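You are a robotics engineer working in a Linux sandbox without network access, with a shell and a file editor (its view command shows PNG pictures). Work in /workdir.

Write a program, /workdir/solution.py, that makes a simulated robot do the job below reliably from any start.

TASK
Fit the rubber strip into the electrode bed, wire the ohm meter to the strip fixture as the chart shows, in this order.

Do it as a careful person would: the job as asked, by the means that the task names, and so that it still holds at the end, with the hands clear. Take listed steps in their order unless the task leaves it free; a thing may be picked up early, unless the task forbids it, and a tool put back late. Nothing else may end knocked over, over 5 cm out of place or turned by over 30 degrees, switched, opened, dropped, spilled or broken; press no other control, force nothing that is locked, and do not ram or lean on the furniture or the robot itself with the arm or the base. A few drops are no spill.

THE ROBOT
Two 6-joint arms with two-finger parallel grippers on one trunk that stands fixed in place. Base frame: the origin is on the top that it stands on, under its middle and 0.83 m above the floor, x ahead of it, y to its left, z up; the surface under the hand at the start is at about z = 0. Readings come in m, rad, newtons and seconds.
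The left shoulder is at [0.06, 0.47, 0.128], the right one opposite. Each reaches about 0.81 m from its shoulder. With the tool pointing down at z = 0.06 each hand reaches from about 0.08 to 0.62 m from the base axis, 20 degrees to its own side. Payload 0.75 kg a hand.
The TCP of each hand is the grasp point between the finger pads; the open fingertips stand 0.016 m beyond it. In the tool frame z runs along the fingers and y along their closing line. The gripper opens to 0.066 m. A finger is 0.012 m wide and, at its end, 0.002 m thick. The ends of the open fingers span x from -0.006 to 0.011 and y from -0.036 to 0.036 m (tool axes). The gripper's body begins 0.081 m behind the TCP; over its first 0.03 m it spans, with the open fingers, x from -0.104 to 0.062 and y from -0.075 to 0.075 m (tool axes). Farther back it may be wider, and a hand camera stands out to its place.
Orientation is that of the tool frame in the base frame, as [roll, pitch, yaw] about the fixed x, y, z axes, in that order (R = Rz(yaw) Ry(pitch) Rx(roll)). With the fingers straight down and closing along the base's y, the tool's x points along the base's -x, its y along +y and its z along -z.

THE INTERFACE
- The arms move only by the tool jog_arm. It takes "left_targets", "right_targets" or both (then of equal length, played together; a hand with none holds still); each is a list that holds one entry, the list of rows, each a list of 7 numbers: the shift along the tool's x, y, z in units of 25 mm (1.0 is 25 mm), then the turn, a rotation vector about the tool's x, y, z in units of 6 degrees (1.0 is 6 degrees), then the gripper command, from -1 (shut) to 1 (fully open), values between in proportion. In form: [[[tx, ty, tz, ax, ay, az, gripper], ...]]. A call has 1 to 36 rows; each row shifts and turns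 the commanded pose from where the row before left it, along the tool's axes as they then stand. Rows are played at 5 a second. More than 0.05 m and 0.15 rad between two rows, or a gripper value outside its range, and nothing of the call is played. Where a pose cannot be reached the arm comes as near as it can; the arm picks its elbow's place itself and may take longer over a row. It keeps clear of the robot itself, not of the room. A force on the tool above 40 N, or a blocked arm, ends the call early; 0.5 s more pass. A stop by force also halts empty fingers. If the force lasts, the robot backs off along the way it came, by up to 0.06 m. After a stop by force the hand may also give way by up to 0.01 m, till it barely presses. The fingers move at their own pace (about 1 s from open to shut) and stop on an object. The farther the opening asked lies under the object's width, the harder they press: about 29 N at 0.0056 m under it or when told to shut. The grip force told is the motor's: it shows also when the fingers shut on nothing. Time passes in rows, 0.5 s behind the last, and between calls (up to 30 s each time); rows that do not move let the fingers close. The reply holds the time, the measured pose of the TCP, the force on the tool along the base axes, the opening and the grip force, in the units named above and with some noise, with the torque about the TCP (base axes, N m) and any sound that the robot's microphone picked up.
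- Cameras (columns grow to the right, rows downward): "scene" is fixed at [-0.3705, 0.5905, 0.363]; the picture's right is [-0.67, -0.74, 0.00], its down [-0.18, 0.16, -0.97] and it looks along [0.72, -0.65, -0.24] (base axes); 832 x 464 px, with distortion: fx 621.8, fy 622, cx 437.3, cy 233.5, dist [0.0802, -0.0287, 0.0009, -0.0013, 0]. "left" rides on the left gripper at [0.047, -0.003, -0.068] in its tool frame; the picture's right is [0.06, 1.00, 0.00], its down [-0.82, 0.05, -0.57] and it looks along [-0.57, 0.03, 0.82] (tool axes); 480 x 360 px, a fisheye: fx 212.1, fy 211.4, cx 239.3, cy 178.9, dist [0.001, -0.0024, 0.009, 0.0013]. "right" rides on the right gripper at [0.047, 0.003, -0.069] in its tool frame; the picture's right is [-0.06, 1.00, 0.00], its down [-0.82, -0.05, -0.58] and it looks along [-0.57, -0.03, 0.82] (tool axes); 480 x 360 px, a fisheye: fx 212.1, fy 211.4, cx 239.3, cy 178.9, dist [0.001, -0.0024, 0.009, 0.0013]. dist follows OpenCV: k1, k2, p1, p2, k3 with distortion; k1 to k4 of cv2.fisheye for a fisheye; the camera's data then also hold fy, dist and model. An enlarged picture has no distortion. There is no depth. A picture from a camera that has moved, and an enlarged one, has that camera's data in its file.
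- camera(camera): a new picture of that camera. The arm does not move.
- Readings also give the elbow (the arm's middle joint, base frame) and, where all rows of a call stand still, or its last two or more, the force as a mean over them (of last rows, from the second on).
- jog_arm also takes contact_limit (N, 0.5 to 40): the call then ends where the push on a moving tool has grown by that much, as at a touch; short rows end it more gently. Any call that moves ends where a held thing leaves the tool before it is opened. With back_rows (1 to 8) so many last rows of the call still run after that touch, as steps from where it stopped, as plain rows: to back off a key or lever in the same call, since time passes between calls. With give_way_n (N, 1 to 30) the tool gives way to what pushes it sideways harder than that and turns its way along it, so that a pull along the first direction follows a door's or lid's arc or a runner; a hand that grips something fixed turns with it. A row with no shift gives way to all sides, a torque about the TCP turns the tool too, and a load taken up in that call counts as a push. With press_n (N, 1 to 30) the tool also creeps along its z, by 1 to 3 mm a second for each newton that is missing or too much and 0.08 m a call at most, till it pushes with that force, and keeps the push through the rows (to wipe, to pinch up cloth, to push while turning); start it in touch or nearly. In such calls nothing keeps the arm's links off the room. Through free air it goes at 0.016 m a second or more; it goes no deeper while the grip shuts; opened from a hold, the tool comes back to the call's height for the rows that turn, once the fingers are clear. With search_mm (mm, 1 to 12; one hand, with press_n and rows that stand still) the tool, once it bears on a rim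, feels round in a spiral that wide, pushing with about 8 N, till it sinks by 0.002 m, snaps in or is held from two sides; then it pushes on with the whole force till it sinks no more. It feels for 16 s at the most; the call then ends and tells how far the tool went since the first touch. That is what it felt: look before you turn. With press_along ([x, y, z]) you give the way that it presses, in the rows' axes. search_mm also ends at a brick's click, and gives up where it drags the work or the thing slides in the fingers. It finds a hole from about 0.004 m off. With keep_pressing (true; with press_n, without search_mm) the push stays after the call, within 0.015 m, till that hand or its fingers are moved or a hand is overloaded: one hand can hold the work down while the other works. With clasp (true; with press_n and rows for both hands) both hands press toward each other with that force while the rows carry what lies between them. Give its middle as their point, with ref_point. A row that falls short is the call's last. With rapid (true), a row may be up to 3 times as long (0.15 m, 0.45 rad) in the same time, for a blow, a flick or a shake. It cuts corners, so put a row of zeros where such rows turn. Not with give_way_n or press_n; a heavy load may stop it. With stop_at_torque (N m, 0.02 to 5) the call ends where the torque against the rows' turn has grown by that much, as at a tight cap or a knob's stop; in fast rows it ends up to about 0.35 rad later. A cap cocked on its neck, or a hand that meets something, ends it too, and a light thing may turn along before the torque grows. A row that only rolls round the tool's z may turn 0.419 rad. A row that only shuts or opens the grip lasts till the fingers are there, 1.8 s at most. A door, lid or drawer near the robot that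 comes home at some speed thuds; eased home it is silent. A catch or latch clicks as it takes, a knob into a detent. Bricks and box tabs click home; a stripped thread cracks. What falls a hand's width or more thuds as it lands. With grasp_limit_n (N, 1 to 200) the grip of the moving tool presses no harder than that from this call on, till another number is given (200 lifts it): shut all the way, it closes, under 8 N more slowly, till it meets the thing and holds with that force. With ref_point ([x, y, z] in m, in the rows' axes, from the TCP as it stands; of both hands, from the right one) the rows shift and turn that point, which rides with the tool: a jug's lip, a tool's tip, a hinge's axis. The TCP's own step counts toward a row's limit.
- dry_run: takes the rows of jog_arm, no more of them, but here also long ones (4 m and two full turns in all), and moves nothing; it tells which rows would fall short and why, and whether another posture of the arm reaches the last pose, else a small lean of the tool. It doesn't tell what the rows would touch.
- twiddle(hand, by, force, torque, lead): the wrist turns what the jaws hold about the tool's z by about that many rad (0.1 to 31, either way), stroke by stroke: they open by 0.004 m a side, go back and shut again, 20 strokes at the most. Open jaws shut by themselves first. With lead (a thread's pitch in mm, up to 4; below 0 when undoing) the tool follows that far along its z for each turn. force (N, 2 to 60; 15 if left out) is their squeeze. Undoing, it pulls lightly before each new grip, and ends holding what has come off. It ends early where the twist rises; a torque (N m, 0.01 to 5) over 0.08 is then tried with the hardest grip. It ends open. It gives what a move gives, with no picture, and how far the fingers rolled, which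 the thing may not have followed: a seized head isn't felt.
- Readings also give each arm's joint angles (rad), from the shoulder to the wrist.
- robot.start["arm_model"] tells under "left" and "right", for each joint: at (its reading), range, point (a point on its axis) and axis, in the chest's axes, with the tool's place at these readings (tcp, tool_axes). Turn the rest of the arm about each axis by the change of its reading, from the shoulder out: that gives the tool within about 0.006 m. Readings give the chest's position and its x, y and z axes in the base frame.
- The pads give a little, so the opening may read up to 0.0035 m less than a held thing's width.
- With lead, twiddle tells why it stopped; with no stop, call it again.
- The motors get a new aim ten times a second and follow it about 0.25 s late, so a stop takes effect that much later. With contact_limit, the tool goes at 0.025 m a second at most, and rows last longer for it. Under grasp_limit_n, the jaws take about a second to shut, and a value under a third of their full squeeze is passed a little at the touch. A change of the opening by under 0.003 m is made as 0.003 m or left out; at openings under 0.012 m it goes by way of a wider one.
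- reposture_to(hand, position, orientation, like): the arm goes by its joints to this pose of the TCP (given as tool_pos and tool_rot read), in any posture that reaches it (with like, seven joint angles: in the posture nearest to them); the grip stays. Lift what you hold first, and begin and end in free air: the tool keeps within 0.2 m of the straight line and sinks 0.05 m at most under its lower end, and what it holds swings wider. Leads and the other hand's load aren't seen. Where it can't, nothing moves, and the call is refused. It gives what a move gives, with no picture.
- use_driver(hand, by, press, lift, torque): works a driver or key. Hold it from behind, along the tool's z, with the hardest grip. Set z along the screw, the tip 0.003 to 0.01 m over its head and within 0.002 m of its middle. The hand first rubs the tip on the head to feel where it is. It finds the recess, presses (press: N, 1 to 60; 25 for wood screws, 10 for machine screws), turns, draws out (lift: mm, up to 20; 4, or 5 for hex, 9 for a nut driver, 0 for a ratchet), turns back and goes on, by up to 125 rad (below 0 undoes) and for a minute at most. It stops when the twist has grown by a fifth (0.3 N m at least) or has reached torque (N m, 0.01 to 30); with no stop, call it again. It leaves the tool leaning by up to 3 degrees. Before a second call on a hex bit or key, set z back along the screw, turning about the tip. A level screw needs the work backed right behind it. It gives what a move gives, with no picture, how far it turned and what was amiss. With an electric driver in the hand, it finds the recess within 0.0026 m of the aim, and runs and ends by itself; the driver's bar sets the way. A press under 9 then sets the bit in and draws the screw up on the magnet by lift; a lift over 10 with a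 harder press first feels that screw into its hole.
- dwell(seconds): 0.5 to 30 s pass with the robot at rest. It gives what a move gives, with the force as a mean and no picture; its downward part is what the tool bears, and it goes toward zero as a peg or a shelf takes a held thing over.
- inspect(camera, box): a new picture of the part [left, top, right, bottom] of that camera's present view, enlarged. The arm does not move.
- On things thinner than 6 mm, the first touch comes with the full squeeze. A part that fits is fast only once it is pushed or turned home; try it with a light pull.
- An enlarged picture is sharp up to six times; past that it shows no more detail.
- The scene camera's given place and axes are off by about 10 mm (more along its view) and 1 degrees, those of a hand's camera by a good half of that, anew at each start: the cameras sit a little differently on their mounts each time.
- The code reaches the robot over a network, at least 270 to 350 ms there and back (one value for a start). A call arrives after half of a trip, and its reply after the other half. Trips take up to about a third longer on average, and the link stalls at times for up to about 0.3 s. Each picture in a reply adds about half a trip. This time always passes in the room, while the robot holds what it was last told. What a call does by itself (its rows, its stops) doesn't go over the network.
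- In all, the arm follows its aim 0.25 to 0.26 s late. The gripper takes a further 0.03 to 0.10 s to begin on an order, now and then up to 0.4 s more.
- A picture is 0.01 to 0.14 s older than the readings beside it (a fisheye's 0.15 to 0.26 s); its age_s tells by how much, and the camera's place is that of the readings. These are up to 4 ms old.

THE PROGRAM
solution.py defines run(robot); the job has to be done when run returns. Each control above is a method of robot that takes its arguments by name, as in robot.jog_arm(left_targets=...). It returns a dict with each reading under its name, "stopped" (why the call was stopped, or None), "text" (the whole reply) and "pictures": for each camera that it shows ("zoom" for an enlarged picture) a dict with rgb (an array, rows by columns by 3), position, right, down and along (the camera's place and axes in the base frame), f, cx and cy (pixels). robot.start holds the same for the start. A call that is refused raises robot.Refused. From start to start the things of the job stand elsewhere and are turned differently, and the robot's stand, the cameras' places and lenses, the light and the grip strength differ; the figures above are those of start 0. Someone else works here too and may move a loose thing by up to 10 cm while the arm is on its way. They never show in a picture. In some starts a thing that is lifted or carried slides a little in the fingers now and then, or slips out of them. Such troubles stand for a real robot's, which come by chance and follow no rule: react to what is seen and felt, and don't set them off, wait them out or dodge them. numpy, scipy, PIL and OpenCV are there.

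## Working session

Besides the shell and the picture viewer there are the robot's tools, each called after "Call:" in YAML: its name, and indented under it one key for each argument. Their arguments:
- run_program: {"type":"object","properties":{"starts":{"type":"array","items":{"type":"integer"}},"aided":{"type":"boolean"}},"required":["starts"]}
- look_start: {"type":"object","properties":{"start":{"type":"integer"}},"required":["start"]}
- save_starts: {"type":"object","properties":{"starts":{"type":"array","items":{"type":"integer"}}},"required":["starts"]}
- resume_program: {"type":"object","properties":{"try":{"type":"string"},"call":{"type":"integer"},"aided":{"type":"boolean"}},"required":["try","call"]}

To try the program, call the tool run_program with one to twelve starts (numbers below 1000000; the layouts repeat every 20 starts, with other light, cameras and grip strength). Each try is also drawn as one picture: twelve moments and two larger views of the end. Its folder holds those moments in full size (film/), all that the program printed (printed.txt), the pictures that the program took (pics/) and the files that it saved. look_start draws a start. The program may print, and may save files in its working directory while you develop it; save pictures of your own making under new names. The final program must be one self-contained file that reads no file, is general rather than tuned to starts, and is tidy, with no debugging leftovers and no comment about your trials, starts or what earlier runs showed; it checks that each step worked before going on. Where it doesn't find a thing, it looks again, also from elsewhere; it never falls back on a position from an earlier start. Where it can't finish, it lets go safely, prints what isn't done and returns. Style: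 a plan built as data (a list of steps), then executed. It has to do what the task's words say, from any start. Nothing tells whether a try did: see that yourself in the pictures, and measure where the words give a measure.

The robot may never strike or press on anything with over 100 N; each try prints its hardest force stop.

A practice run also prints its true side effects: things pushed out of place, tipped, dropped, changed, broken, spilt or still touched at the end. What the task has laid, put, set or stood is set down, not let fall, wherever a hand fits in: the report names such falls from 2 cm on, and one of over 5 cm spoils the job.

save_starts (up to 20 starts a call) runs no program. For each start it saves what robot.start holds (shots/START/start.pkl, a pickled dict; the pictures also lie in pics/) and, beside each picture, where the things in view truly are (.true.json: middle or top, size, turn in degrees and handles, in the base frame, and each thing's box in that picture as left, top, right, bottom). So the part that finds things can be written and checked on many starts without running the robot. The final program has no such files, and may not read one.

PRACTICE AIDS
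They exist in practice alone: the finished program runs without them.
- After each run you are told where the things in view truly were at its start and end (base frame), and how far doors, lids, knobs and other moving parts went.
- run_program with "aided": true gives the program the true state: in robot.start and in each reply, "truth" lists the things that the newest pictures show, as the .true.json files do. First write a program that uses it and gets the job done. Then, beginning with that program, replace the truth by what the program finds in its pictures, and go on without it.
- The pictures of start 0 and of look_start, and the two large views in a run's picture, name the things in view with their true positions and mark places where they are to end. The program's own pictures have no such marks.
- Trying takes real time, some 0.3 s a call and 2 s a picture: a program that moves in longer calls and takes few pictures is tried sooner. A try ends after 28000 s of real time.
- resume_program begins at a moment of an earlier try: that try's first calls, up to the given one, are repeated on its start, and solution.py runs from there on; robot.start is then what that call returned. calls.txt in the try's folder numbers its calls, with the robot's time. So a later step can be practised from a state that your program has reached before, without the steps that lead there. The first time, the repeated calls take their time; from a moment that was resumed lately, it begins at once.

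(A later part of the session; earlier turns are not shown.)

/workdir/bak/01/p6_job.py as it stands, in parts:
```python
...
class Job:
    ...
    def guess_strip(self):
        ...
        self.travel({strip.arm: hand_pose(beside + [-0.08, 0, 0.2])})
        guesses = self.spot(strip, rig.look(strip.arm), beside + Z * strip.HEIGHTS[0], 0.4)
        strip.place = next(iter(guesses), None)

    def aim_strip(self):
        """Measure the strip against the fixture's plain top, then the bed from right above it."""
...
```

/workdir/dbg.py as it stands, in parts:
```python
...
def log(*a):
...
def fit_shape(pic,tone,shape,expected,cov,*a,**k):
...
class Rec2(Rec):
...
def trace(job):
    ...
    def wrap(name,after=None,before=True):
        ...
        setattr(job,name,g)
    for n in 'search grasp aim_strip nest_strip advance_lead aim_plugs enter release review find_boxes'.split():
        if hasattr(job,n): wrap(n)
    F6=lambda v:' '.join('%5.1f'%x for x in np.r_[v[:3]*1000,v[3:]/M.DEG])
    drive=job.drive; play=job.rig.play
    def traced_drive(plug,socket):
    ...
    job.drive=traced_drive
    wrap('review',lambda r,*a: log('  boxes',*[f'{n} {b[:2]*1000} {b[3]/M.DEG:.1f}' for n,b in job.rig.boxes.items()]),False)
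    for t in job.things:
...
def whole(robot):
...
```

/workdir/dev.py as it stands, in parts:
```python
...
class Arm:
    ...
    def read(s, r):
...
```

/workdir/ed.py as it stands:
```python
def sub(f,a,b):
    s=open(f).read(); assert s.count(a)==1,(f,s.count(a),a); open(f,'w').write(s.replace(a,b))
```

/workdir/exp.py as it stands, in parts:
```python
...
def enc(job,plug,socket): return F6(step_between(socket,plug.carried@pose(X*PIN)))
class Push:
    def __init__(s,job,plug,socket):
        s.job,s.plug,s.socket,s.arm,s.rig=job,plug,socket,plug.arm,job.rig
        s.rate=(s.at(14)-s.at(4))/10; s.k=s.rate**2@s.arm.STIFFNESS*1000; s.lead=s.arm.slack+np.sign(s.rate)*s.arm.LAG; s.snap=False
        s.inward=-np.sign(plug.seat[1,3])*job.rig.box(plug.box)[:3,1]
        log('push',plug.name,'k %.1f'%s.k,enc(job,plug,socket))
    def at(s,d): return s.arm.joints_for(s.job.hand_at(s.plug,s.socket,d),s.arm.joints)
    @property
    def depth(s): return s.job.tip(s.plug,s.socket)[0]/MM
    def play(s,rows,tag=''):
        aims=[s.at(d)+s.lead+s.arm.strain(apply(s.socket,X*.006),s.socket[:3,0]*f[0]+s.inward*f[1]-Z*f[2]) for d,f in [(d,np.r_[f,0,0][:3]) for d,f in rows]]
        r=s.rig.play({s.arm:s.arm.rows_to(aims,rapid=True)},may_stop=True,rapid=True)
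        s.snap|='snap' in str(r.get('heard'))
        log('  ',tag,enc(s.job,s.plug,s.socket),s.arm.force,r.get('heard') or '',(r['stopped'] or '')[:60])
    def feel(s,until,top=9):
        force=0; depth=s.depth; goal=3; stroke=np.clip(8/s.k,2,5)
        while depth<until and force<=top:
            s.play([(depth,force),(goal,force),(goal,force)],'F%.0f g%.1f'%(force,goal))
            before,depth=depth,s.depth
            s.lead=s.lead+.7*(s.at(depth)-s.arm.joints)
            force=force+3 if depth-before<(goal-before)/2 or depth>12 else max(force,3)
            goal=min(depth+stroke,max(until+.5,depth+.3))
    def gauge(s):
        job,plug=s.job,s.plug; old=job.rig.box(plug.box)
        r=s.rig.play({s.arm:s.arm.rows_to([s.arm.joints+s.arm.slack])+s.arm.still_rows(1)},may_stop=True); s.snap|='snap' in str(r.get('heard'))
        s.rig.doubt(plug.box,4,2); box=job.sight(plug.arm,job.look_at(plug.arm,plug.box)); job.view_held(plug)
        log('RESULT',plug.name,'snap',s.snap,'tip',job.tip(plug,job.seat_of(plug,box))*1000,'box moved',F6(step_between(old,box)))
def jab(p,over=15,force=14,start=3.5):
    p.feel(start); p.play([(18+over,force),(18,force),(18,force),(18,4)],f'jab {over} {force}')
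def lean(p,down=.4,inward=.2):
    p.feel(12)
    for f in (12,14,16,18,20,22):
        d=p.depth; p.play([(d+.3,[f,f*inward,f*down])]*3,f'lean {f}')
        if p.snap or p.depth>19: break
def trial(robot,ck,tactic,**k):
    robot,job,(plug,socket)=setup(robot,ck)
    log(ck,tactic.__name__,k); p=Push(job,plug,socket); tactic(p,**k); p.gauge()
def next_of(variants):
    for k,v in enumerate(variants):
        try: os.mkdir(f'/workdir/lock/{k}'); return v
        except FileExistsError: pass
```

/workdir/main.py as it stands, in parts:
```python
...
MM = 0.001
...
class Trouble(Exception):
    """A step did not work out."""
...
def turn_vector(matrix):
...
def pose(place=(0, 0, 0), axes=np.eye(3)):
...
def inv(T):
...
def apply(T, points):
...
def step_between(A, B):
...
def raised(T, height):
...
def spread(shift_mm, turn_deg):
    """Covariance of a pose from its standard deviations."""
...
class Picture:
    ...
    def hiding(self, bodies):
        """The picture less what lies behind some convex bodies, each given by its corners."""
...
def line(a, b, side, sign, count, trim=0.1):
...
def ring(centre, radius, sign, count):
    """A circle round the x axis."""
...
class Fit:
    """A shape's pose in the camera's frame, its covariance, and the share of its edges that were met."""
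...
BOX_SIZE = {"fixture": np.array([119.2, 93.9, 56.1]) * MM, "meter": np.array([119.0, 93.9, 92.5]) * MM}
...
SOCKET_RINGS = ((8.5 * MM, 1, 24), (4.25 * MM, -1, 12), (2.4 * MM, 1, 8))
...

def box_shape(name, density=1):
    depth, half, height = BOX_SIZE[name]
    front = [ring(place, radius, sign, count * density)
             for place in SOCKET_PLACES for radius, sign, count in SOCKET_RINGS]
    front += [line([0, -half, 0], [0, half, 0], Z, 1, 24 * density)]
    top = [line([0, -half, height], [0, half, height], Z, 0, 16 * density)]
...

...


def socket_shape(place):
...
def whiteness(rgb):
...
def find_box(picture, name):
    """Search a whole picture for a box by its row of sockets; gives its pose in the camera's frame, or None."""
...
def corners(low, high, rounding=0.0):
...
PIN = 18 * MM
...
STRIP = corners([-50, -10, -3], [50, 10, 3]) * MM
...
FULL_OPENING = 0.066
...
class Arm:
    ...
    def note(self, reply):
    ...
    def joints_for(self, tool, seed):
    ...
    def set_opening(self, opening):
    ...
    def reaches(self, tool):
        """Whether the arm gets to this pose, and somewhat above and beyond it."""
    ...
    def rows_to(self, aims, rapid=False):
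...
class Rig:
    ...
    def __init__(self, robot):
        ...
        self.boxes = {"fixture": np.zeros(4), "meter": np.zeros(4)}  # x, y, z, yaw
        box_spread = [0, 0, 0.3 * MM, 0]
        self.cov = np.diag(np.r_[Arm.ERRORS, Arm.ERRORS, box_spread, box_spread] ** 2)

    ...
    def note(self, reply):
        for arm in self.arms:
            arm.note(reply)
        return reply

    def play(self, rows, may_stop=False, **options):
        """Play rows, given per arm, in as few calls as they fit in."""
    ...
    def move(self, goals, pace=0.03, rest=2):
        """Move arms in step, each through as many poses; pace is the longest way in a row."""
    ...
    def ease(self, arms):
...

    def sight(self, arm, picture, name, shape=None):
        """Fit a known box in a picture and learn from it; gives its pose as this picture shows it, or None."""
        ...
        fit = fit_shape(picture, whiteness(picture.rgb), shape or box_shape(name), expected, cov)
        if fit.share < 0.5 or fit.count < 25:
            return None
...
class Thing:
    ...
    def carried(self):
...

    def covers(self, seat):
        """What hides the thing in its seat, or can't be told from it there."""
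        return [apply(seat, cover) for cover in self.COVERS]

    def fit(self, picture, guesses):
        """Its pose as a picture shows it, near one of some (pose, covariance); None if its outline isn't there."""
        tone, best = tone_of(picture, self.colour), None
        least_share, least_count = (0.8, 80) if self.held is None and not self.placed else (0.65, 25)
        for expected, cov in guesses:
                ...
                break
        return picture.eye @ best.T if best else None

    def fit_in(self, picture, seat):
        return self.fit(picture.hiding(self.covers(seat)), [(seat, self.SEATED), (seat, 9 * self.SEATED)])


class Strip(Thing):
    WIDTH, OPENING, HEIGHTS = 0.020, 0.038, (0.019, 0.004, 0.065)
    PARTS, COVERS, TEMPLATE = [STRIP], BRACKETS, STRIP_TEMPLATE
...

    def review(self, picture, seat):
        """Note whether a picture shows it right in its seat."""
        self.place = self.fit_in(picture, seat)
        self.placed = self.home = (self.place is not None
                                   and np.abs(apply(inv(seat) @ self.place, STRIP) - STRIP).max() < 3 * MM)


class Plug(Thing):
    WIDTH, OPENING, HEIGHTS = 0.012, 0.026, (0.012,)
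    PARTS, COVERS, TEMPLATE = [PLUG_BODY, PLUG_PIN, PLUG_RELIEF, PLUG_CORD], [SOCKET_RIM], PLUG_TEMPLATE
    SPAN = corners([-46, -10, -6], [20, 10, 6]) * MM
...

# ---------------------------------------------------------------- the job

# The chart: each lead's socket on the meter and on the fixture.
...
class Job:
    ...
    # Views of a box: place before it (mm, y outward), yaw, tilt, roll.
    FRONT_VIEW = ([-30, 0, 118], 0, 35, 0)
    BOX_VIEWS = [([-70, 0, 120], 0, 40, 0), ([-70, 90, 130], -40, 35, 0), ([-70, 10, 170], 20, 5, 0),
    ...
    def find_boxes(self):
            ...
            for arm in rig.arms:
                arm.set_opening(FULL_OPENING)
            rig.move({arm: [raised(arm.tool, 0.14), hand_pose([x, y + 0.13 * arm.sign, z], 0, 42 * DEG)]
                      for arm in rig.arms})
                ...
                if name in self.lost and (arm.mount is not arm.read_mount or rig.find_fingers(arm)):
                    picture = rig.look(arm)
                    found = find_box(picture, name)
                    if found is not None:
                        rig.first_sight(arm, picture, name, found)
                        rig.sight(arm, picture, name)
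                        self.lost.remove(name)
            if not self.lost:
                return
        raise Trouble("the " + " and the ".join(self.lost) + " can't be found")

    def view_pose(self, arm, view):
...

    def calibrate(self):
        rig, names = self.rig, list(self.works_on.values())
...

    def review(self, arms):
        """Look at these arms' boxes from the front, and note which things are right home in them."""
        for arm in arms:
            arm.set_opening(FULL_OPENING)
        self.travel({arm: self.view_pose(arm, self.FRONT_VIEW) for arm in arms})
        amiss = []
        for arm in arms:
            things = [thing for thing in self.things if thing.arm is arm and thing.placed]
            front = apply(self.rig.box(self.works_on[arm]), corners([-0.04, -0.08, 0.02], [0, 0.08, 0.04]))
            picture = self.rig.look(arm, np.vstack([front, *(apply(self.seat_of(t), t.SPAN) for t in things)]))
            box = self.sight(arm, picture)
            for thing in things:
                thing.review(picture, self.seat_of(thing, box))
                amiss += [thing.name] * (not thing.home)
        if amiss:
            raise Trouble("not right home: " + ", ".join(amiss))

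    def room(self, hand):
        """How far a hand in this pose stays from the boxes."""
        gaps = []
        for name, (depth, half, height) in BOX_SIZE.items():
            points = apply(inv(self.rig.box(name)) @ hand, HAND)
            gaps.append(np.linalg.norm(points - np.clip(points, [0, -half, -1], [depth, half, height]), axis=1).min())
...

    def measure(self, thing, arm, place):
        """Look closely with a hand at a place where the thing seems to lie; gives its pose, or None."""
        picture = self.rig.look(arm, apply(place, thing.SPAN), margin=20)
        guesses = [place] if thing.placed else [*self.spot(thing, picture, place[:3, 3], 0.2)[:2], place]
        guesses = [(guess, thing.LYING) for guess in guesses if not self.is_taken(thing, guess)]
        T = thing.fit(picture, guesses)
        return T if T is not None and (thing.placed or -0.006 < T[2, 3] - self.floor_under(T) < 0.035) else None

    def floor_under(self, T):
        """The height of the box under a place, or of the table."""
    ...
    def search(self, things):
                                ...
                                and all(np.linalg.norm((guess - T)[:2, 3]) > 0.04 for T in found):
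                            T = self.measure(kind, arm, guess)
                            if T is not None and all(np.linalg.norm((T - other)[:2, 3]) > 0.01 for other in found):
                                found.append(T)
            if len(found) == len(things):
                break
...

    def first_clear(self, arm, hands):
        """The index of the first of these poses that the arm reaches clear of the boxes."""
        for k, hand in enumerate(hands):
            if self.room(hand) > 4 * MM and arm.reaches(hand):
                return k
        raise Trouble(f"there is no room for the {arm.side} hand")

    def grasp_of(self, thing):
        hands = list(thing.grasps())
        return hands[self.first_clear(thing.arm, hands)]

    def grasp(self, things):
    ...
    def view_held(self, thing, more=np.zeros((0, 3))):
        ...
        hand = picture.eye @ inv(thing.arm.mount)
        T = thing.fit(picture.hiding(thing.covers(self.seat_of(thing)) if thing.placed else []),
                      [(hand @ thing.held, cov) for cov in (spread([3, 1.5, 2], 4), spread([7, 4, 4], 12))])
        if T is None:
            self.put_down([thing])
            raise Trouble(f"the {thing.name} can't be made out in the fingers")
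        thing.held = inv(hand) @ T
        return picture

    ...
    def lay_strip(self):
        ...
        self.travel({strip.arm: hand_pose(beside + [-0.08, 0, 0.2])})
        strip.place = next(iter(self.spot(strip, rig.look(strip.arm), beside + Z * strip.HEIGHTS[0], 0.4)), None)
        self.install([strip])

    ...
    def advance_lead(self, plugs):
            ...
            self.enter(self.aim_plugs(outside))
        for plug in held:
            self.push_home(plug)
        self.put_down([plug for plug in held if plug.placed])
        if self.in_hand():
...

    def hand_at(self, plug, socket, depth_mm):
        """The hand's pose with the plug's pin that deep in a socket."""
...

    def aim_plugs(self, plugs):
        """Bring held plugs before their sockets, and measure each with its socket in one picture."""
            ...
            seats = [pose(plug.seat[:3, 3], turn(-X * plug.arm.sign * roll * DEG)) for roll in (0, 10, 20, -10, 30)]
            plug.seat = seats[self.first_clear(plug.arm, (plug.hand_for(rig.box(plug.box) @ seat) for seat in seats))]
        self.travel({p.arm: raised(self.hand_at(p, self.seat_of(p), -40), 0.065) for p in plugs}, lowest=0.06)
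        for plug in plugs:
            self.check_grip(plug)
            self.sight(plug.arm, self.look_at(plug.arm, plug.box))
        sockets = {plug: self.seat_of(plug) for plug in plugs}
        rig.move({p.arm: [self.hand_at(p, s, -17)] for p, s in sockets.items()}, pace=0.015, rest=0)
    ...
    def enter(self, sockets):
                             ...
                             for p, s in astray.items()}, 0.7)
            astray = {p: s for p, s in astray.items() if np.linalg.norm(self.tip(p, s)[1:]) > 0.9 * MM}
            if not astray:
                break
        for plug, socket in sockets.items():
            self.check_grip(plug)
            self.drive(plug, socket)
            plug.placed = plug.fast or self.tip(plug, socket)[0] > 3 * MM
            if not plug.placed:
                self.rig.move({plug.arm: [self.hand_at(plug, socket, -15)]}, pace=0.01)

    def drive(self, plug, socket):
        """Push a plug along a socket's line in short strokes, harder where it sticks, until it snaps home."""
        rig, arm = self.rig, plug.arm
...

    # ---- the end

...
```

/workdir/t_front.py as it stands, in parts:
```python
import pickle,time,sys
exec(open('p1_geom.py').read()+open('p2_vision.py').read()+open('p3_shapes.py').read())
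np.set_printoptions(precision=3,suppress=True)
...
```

```bash
cd /workdir && rm -f ck/wide_* && python3 - <<'E'
from ed import sub
f='p6_job.py'
s=open(f).read()
# ---- push
a=s.index('    def drive(self, plug, socket):'); b=s.index('    # ---- the end')
s=s[:a]+s[b:]
a=s.index('    def hand_at(self, plug'); b=s.index('    def aim_plugs(')
s=s[:a]+s[b:]
s=s.replace('self.hand_at(p, ','p.hand_at(').replace('self.tip(p, s)','p.tip_in(s)')
open(f,'w').write(s)
sub(f,'''        for plug, socket in sockets.items():
            self.check_grip(plug)
            self.drive(plug, socket)
            plug.placed = plug.fast or self.tip(plug, socket)[0] > 3 * MM
            if not plug.placed:
                self.rig.move({plug.arm: [self.hand_at(plug, socket, -15)]}, pace=0.01)
''','''        for plug, socket in sockets.items():
            self.check_grip(plug)
            push = Push(self.rig, plug, socket)
            plug.placed = push.feel_in()
            if plug.placed:
                push.first()
            else:
                self.rig.move({plug.arm: [plug.hand_at(socket, -15)]}, pace=0.01)
''')
sub(f,'''        for plug in held:
            self.push_home(plug)
''','''        for plug, attempt in product(held, range(3)):
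            if plug.placed and not plug.fast:
                Push(self.rig, plug, plug.carried @ pose(X * 4 * MM)).again(attempt)
''')
sub(f,'''# ---------------------------------------------------------------- the job
''','''class Push:
    """One go at pushing a held plug along a socket's line. Depths are those of the pin's tip, in mm."""

    LEAK = 0.5

    def __init__(self, rig, plug, socket):
        self.rig, self.plug, self.arm, self.socket = rig, plug, plug.arm, socket
        rate = (self.joints_at(14) - self.joints_at(4)) / 10
        self.stride = np.clip(8 * MM / (rate ** 2 @ self.arm.STIFFNESS), 2, 5)
        self.lead = self.arm.slack + np.sign(rate) * self.arm.LAG
        self.inward = -np.sign(plug.seat[1, 3]) * rig.box(plug.box)[:3, 1]
        self.snaps = rig.snaps

    @property
    def depth(self):
        return self.plug.tip_in(self.socket)[0] / MM

    def joints_at(self, depth):
        return self.arm.joints_for(self.plug.hand_at(self.socket, depth), self.arm.joints)

    def stroke(self, stages, lean=0.0):
        """Go through (depth, force); lean is the share of the force with which the box is also borne down on."""
        way = self.socket[:3, 0] + lean * (self.inward / 2 - Z)
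        strain = self.arm.strain(apply(self.socket, X * 6 * MM), way)
        aims = [self.joints_at(depth) + self.lead + force * strain for depth, force in stages]
        self.rig.play({self.arm: self.arm.rows_to(aims, rapid=True)}, may_stop=True, rapid=True)
        self.plug.fast = self.rig.snaps > self.snaps

    def feel_in(self, until=3.5):
        """Push lightly in short strokes, allowing for each miss; gives whether the pin gets that deep."""
        force, goal = 0, max(3, self.depth + 1)
        while self.depth < until and force <= 9:
            before = self.depth
            self.stroke([(before, force), (goal, force), (goal, force)])
            if self.depth > 3.5:
                self.socket = self.socket @ pose(self.plug.tip_in(self.socket) * [0, self.LEAK, self.LEAK])
            self.lead = self.lead + 0.7 * (self.joints_at(self.depth) - self.arm.joints)
            force = force + 3 if self.depth - before < (goal - before) / 2 else max(force, 3)
            goal = min(self.depth + self.stride, until + 1)
        return self.depth >= until

    def jab(self, lean):
        self.stroke([(33, 14), (18, 14), (18, 14), (18, 4)], lean)
        self.end()

    def press(self, lean):
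        for force in range(10, 25, 2):
            if self.plug.fast or self.depth > 19:
                break
            self.stroke([(max(self.depth + 0.3, 13), force)] * 3, lean)
        self.end()

    def first(self):
        self.jab(0.25)

    def again(self, attempt):
        self.press(0.5)

    def end(self):
        self.rig.ease([self.arm])
        self.plug.fast = self.rig.snaps > self.snaps
        self.rig.doubt(self.plug.box, 3, 1)


# ---------------------------------------------------------------- the job
''')
sub(f,'''    def review(self, picture, seat):
        """Note whether it is right in its seat. Where its outline is too faint, it has to fill the socket."""
        found = self.fit_in(picture, seat)
        if found is not None:
            self.fast = (inv(seat) @ found)[0, 3] > -2.2 * MM
        elif fit_shape(picture, whiteness(picture.rgb), socket_shape(np.zeros(3)), inv(picture.eye) @ seat,
                       spread(0.5, 0.2)).share > 0.8:
            self.placed = self.fast = False
        self.home, self.place = self.fast, (seat if found is None else found) if self.placed else None
''','''    def hand_at(self, socket, depth_mm):
        """The hand's pose with the held plug's pin that deep in a socket."""
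        return self.hand_for(socket @ pose(X * (depth_mm * MM - PIN)))

    def tip_in(self, socket):
        return apply(inv(socket) @ self.carried, X * PIN)

    def review(self, picture, seat):
        """Note from a picture whether it is right in its socket. One that has snapped in need only still be there."""
        fit = self.fit_in(picture, seat)
        out = -(inv(seat) @ fit.T)[0, 3] if fit else 3 * MM
        empty = not fit and fit_shape(picture, whiteness(picture.rgb), socket_shape(np.zeros(3)),
                                      inv(picture.eye) @ seat, spread(0.5, 0.2)).share > 0.8
        self.place = None if empty else seat @ pose(-X * out)
        self.home = not empty and out < (3.5 if self.fast else 0.5) * MM
''')
sub(f,'''        """Note whether a picture shows it right in its seat."""
        self.place = self.fit_in(picture, seat)
        self.placed = self.home = (self.place is not None
                                   and np.abs(apply(inv(seat) @ self.place, STRIP) - STRIP).max() < 3 * MM)
''','''        """Note from a picture whether it is right in its seat; if not, it has to be found anew."""
        fit = self.fit_in(picture, seat)
        self.home = bool(fit) and np.abs(apply(inv(seat) @ fit.T, STRIP) - STRIP).max() < 3 * MM
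        self.place = fit.T if self.home else None
''')
sub(f,'''        """Its pose as a picture shows it, near one of some (pose, covariance); None if its outline isn't there."""''',
'''        """Its best fit, in the base frame, near one of some (pose, covariance); None if its outline isn't there."""''')
sub(f,"(0.8, 80) if self.held","(self.LEAST_SHARE, 80) if self.held")
sub(f,"return picture.eye @ best.T if best else None","return best and Fit(picture.eye @ best.T, best.cov, best.share, best.count)")
sub(f,"WIDTH, OPENING, HEIGHTS = 0.020, 0.038, (0.019, 0.004, 0.065)","WIDTH, OPENING, HEIGHTS, LEAST_SHARE = 0.020, 0.038, (0.019, 0.004, 0.065), 0.86")
sub(f,"WIDTH, OPENING, HEIGHTS = 0.012, 0.026, (0.012,)","WIDTH, OPENING, HEIGHTS, LEAST_SHARE = 0.012, 0.026, (0.012,), 0.8")
# ---- review
s=open(f).read()
a=s.index('    def review(self, arms):'); b=s.index('    def room(self, hand):')
s=s[:a]+'''    def review(self, arms):
        """Check that all that is on these arms' boxes is right home; what seems not to be gets a second look."""
        things = [thing for thing in self.things if thing.arm in arms and thing.placed]
        for view in self.FRONT_VIEWS:
            arms = [arm for arm in arms if any(thing.arm is arm for thing in things)]
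            for arm in arms:
                arm.set_opening(FULL_OPENING)
            self.travel({arm: self.view_pose(arm, view) for arm in arms})
            for arm in arms:
                own = [thing for thing in things if thing.arm is arm]
                picture = self.look_at_front(arm, [apply(self.seat_of(thing), thing.SPAN) for thing in own])
                box = self.sight(arm, picture)
                for thing in own:
                    thing.review(picture, self.seat_of(thing, box))
            things = [thing for thing in things if not thing.home]
            if not things:
                return
        for thing in things:
            thing.placed, thing.fast = thing.place is not None, False
        raise Trouble("not right home: " + ", ".join(thing.name for thing in things))

'''+s[b:]
a=s.index('    def measure(self, thing, arm, place):'); b=s.index('    def floor_under(')
s=s[:a]+'''    def measure(self, thing, arm, place):
        """Look closely with a hand at a place where the thing seems to lie; gives its fit, or None."""
        picture = self.rig.look(arm, apply(place, thing.SPAN), margin=20)
        guesses = [*self.spot(thing, picture, place[:3, 3], 0.2)[:2], place]
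        fit = thing.fit(picture, [(guess, thing.LYING) for guess in guesses if not self.is_taken(thing, guess)])
        return fit if fit and -0.006 < fit.T[2, 3] - self.floor_under(fit.T) < 0.035 else None

'''+s[b:]
open(f,'w').write(s)
sub(f,"FRONT_VIEW = ([-30, 0, 118], 0, 35, 0)","FRONT_VIEWS = [([-30, 0, 118], 0, 35, 0), ([-40, 25, 135], -10, 30, 0)]")
sub(f,'''    def calibrate(self):''','''    def look_at_front(self, arm, more=()):
        front = apply(self.rig.box(self.works_on[arm]), corners([-0.04, -0.08, 0.02], [0, 0.08, 0.04]))
        return self.rig.look(arm, np.vstack([front, *more]))

    def calibrate(self):''')
sub(f,'''                            T = self.measure(kind, arm, guess)
                            if T is not None and all(np.linalg.norm((T - other)[:2, 3]) > 0.01 for other in found):
                                found.append(T)
''','''                            fit = self.measure(kind, arm, guess)
                            if fit and all(np.linalg.norm((fit.T - T)[:2, 3]) > 0.01 for T in found):
                                found.append(fit.T)
''')
sub(f,'''            for thing in things:
                thing.place = self.measure(thing, thing.arm, thing.place)
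                if thing.place is None:
                    thing.placed = False
                    raise Trouble(f"the {thing.name} isn't where it was")
''','''            for thing in things:
                if not thing.placed:
                    fit = self.measure(thing, thing.arm, thing.place)
                    if not fit:
                        raise Trouble(f"the {thing.name} isn't where it was")
                    thing.place = fit.T
''')
sub(f,'''        T = thing.fit(picture.hiding(thing.covers(self.seat_of(thing)) if thing.placed else []),
                      [(hand @ thing.held, cov) for cov in (spread([3, 1.5, 2], 4), spread([7, 4, 4], 12))])
        if T is None:
''','''        fit = thing.fit(picture, [(hand @ thing.held, cov) for cov in (spread([3, 1.5, 2], 4), spread([7, 4, 4], 12))])
        if not fit:
''')
sub(f,"        thing.held = inv(hand) @ T\n","        thing.held = inv(hand) @ fit.T\n")
sub(f,'''    def covers(self, seat):
        """What hides the thing in its seat, or can't be told from it there."""
        return [apply(seat, cover) for cover in self.COVERS]

''','')
sub(f,'''        return self.fit(picture.hiding(self.covers(seat)), [(seat, self.SEATED), (seat, 9 * self.SEATED)])
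''','''        """Its fit in its seat, leaving out what hides it there or can't be told from it."""
        rest = picture.hiding([apply(seat, cover) for cover in self.COVERS])
        return self.fit(rest, [(seat, self.SEATED), (seat, 9 * self.SEATED)])
''')
sub(f,'''        strip.place = next(iter(self.spot(strip, rig.look(strip.arm), beside + Z * strip.HEIGHTS[0], 0.4)), None)
''','''        guesses = self.spot(strip, rig.look(strip.arm), beside + Z * strip.HEIGHTS[0], 0.4)
        fits = [fit for guess in guesses[:3] if (fit := self.measure(strip, strip.arm, guess))]
        strip.place = max(fits, key=lambda fit: fit.share).T if fits else None
''')
# ---- no room
sub(f,'''        """The index of the first of these poses that the arm reaches clear of the boxes."""
        for k, hand in enumerate(hands):
            if self.room(hand) > 4 * MM and arm.reaches(hand):
                return k
        raise Trouble(f"there is no room for the {arm.side} hand")

    def grasp_of(self, thing):
        hands = list(thing.grasps())
        return hands[self.first_clear(thing.arm, hands)]
''','''        """Whether the arm gets to this pose, clear of the boxes."""
        return self.room(hand) > 4 * MM and arm.reaches(hand)

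    def grasp_of(self, thing):
        for hand in thing.grasps():
            if self.has_room(thing.arm, hand):
                return hand
        raise Trouble(f"there is no room to take the {thing.name}")
''')
sub(f,"def first_clear(self, arm, hands):","def has_room(self, arm, hand):")
sub(f,'''            plug.seat = seats[self.first_clear(plug.arm, (plug.hand_for(rig.box(plug.box) @ seat) for seat in seats))]
        self.travel({p.arm: raised(p.hand_at(self.seat_of(p), -40), 0.065) for p in plugs}, lowest=0.06)
        for plug in plugs:
            self.check_grip(plug)
            self.sight(plug.arm, self.look_at(plug.arm, plug.box))
''','''            seats = [seat for seat in seats if self.has_room(plug.arm, plug.hand_for(rig.box(plug.box) @ seat))]
            if not seats:
                self.put_down([plug])
                raise Trouble(f"the {plug.name} can't be put in the way it is held")
            plug.seat = seats[0]
        self.travel({p.arm: self.view_pose(p.arm, ([-60, p.arm.sign * p.seat[1, 3] / MM / 2, 105], 0, 35, 0))
                     for p in plugs}, lowest=0.06)
        for plug in plugs:
            self.check_grip(plug)
            self.sight(plug.arm, self.look_at_front(plug.arm))
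''')
# ---- wide search
sub(f,'''                    picture = rig.look(arm)
                    found = find_box(picture, name)
                    if found is not None:
                        rig.first_sight(arm, picture, name, found)
                        rig.sight(arm, picture, name)
                        self.lost.remove(name)
            if not self.lost:
                return
        raise Trouble("the " + " and the ".join(self.lost) + " can't be found")
''','''                    if self.make_out_box(arm, rig.look(arm), name):
                        self.lost.remove(name)
            if not self.lost:
                return
        raise Trouble("the " + " and the ".join(self.lost) + " can't be found")

    def make_out_box(self, arm, picture, name):
        """Find a box by its row of sockets or, where plugs fill them, by its outline round where it was."""
        rig, found = self.rig, find_box(picture, name)
        if found is not None:
            rig.first_sight(arm, picture, name, found)
        elif rig.boxes[name].any():
            rig.doubt(name, 50, 12)
        else:
            return False
        filled = [thing.seat[:3, 3] for thing in self.things if thing.box == name and thing.placed]
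        return rig.sight(arm, picture, name, box_shape(name, filled=filled), least_share=0.6) is not None
''')
sub('p3_shapes.py','''def box_shape(name, density=1):
    depth, half, height = BOX_SIZE[name]
    front = [ring(place, radius, sign, count * density)
             for place in SOCKET_PLACES for radius, sign, count in SOCKET_RINGS]
''','''def box_shape(name, density=1, filled=()):
    depth, half, height = BOX_SIZE[name]
    empty = [place for place in SOCKET_PLACES if not any(np.allclose(place, other) for other in filled)]
    front = [ring(place, radius, sign, count * density) for place in empty for radius, sign, count in SOCKET_RINGS]
''')
g='p5_arm.py'
sub(g,"def sight(self, arm, picture, name, shape=None):","def sight(self, arm, picture, name, shape=None, least_share=0.5):")
sub(g,"if fit.share < 0.5 or","if fit.share < least_share or")
sub(g,'''            arm.note(reply)
        return reply''','''            arm.note(reply)
        self.snaps += "snap" in str(reply.get("heard"))
        return reply''')
sub(g,'''        box_spread = [0, 0, 0.3 * MM, 0]
''','''        self.snaps = 0  # how often a plug has been heard to snap in
        box_spread = [0, 0, 0.3 * MM, 0]
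''')
sub(f,'''            arm.set_opening(FULL_OPENING)
            rig.move({arm: [raised(arm.tool, 0.14)''','''            arm.set_opening(FULL_OPENING)
            rig.move({arm: [raised(arm.tool, 0.14)''') if False else None
s=open('dbg.py').read()
a=s.index("    drive=job.drive"); b=s.index("    wrap('review',lambda")
s=s[:a]+'''    P=M.Push; stroke=P.stroke; init=P.__init__; end=P.end
    def pinit(s,rig,plug,socket):
        init(s,rig,plug,socket); s.s0=socket; log('> push',plug.name,F6(step_between(socket,plug.carried@M.pose(M.X*M.PIN))),'J3 %.2f'%plug.arm.joints[2],'roll %.0f'%(M.turn_vector(plug.seat[:3,:3])[0]/M.DEG))
    def pstroke(s,stages,lean=0.):
        stroke(s,stages,lean); r=s.rig.robot.last; s.F=stages[0][1]
        log('  F %4.1f goal %4.1f lean %.2f'%(*stages[1][::-1],lean) if stages[0][0]<30 else '  JAB lean %.2f'%lean,F6(step_between(s.s0,s.plug.carried@M.pose(M.X*M.PIN))),s.arm.force,r.get('heard') or '',(r['stopped'] or '')[28:60])
    def pend(s):
        end(s); log('  END',s.plug.name,getattr(s,'tag',''),'fast',s.plug.fast,'F',getattr(s,'F',0),'depth %.1f'%s.depth)
    P.__init__,P.stroke,P.end=pinit,pstroke,pend
'''+s[b:]
s=s.replace("aim_plugs enter release","aim_plugs release")
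open('dbg.py','w').write(s)
E
./build.sh; python3 -c "import main"; cat > solution.py <<'E'
import sys; sys.path.insert(0,'/workdir')
from dbg import whole
import main as M, numpy as np
def run(robot):
    rng=np.random.default_rng(int(abs(sum(robot.start['left_tool_pos']))*1e4)+int(robot.start['pictures']['left']['rgb'].sum()))
    def first(s):
        k=rng.integers(4); s.tag=['jab0','jab.25','lean.4/leak0','lean.4/leak.5'][k]
        if k<2: s.jab(.25*k)
        else: s.LEAK=.5*(k-2); s.feel_in(12); s.press(.4)
    def again(s,attempt):
        k=rng.integers(3); s.tag='again-'+['lean.3','lean.7','jab.4'][k]
        s.press([.3,.7][k]) if k<2 else s.jab(.4)
    M.Push.first,M.Push.again=first,again
    whole(robot)
E
rm -f quiet
```

```text
(no output)
```

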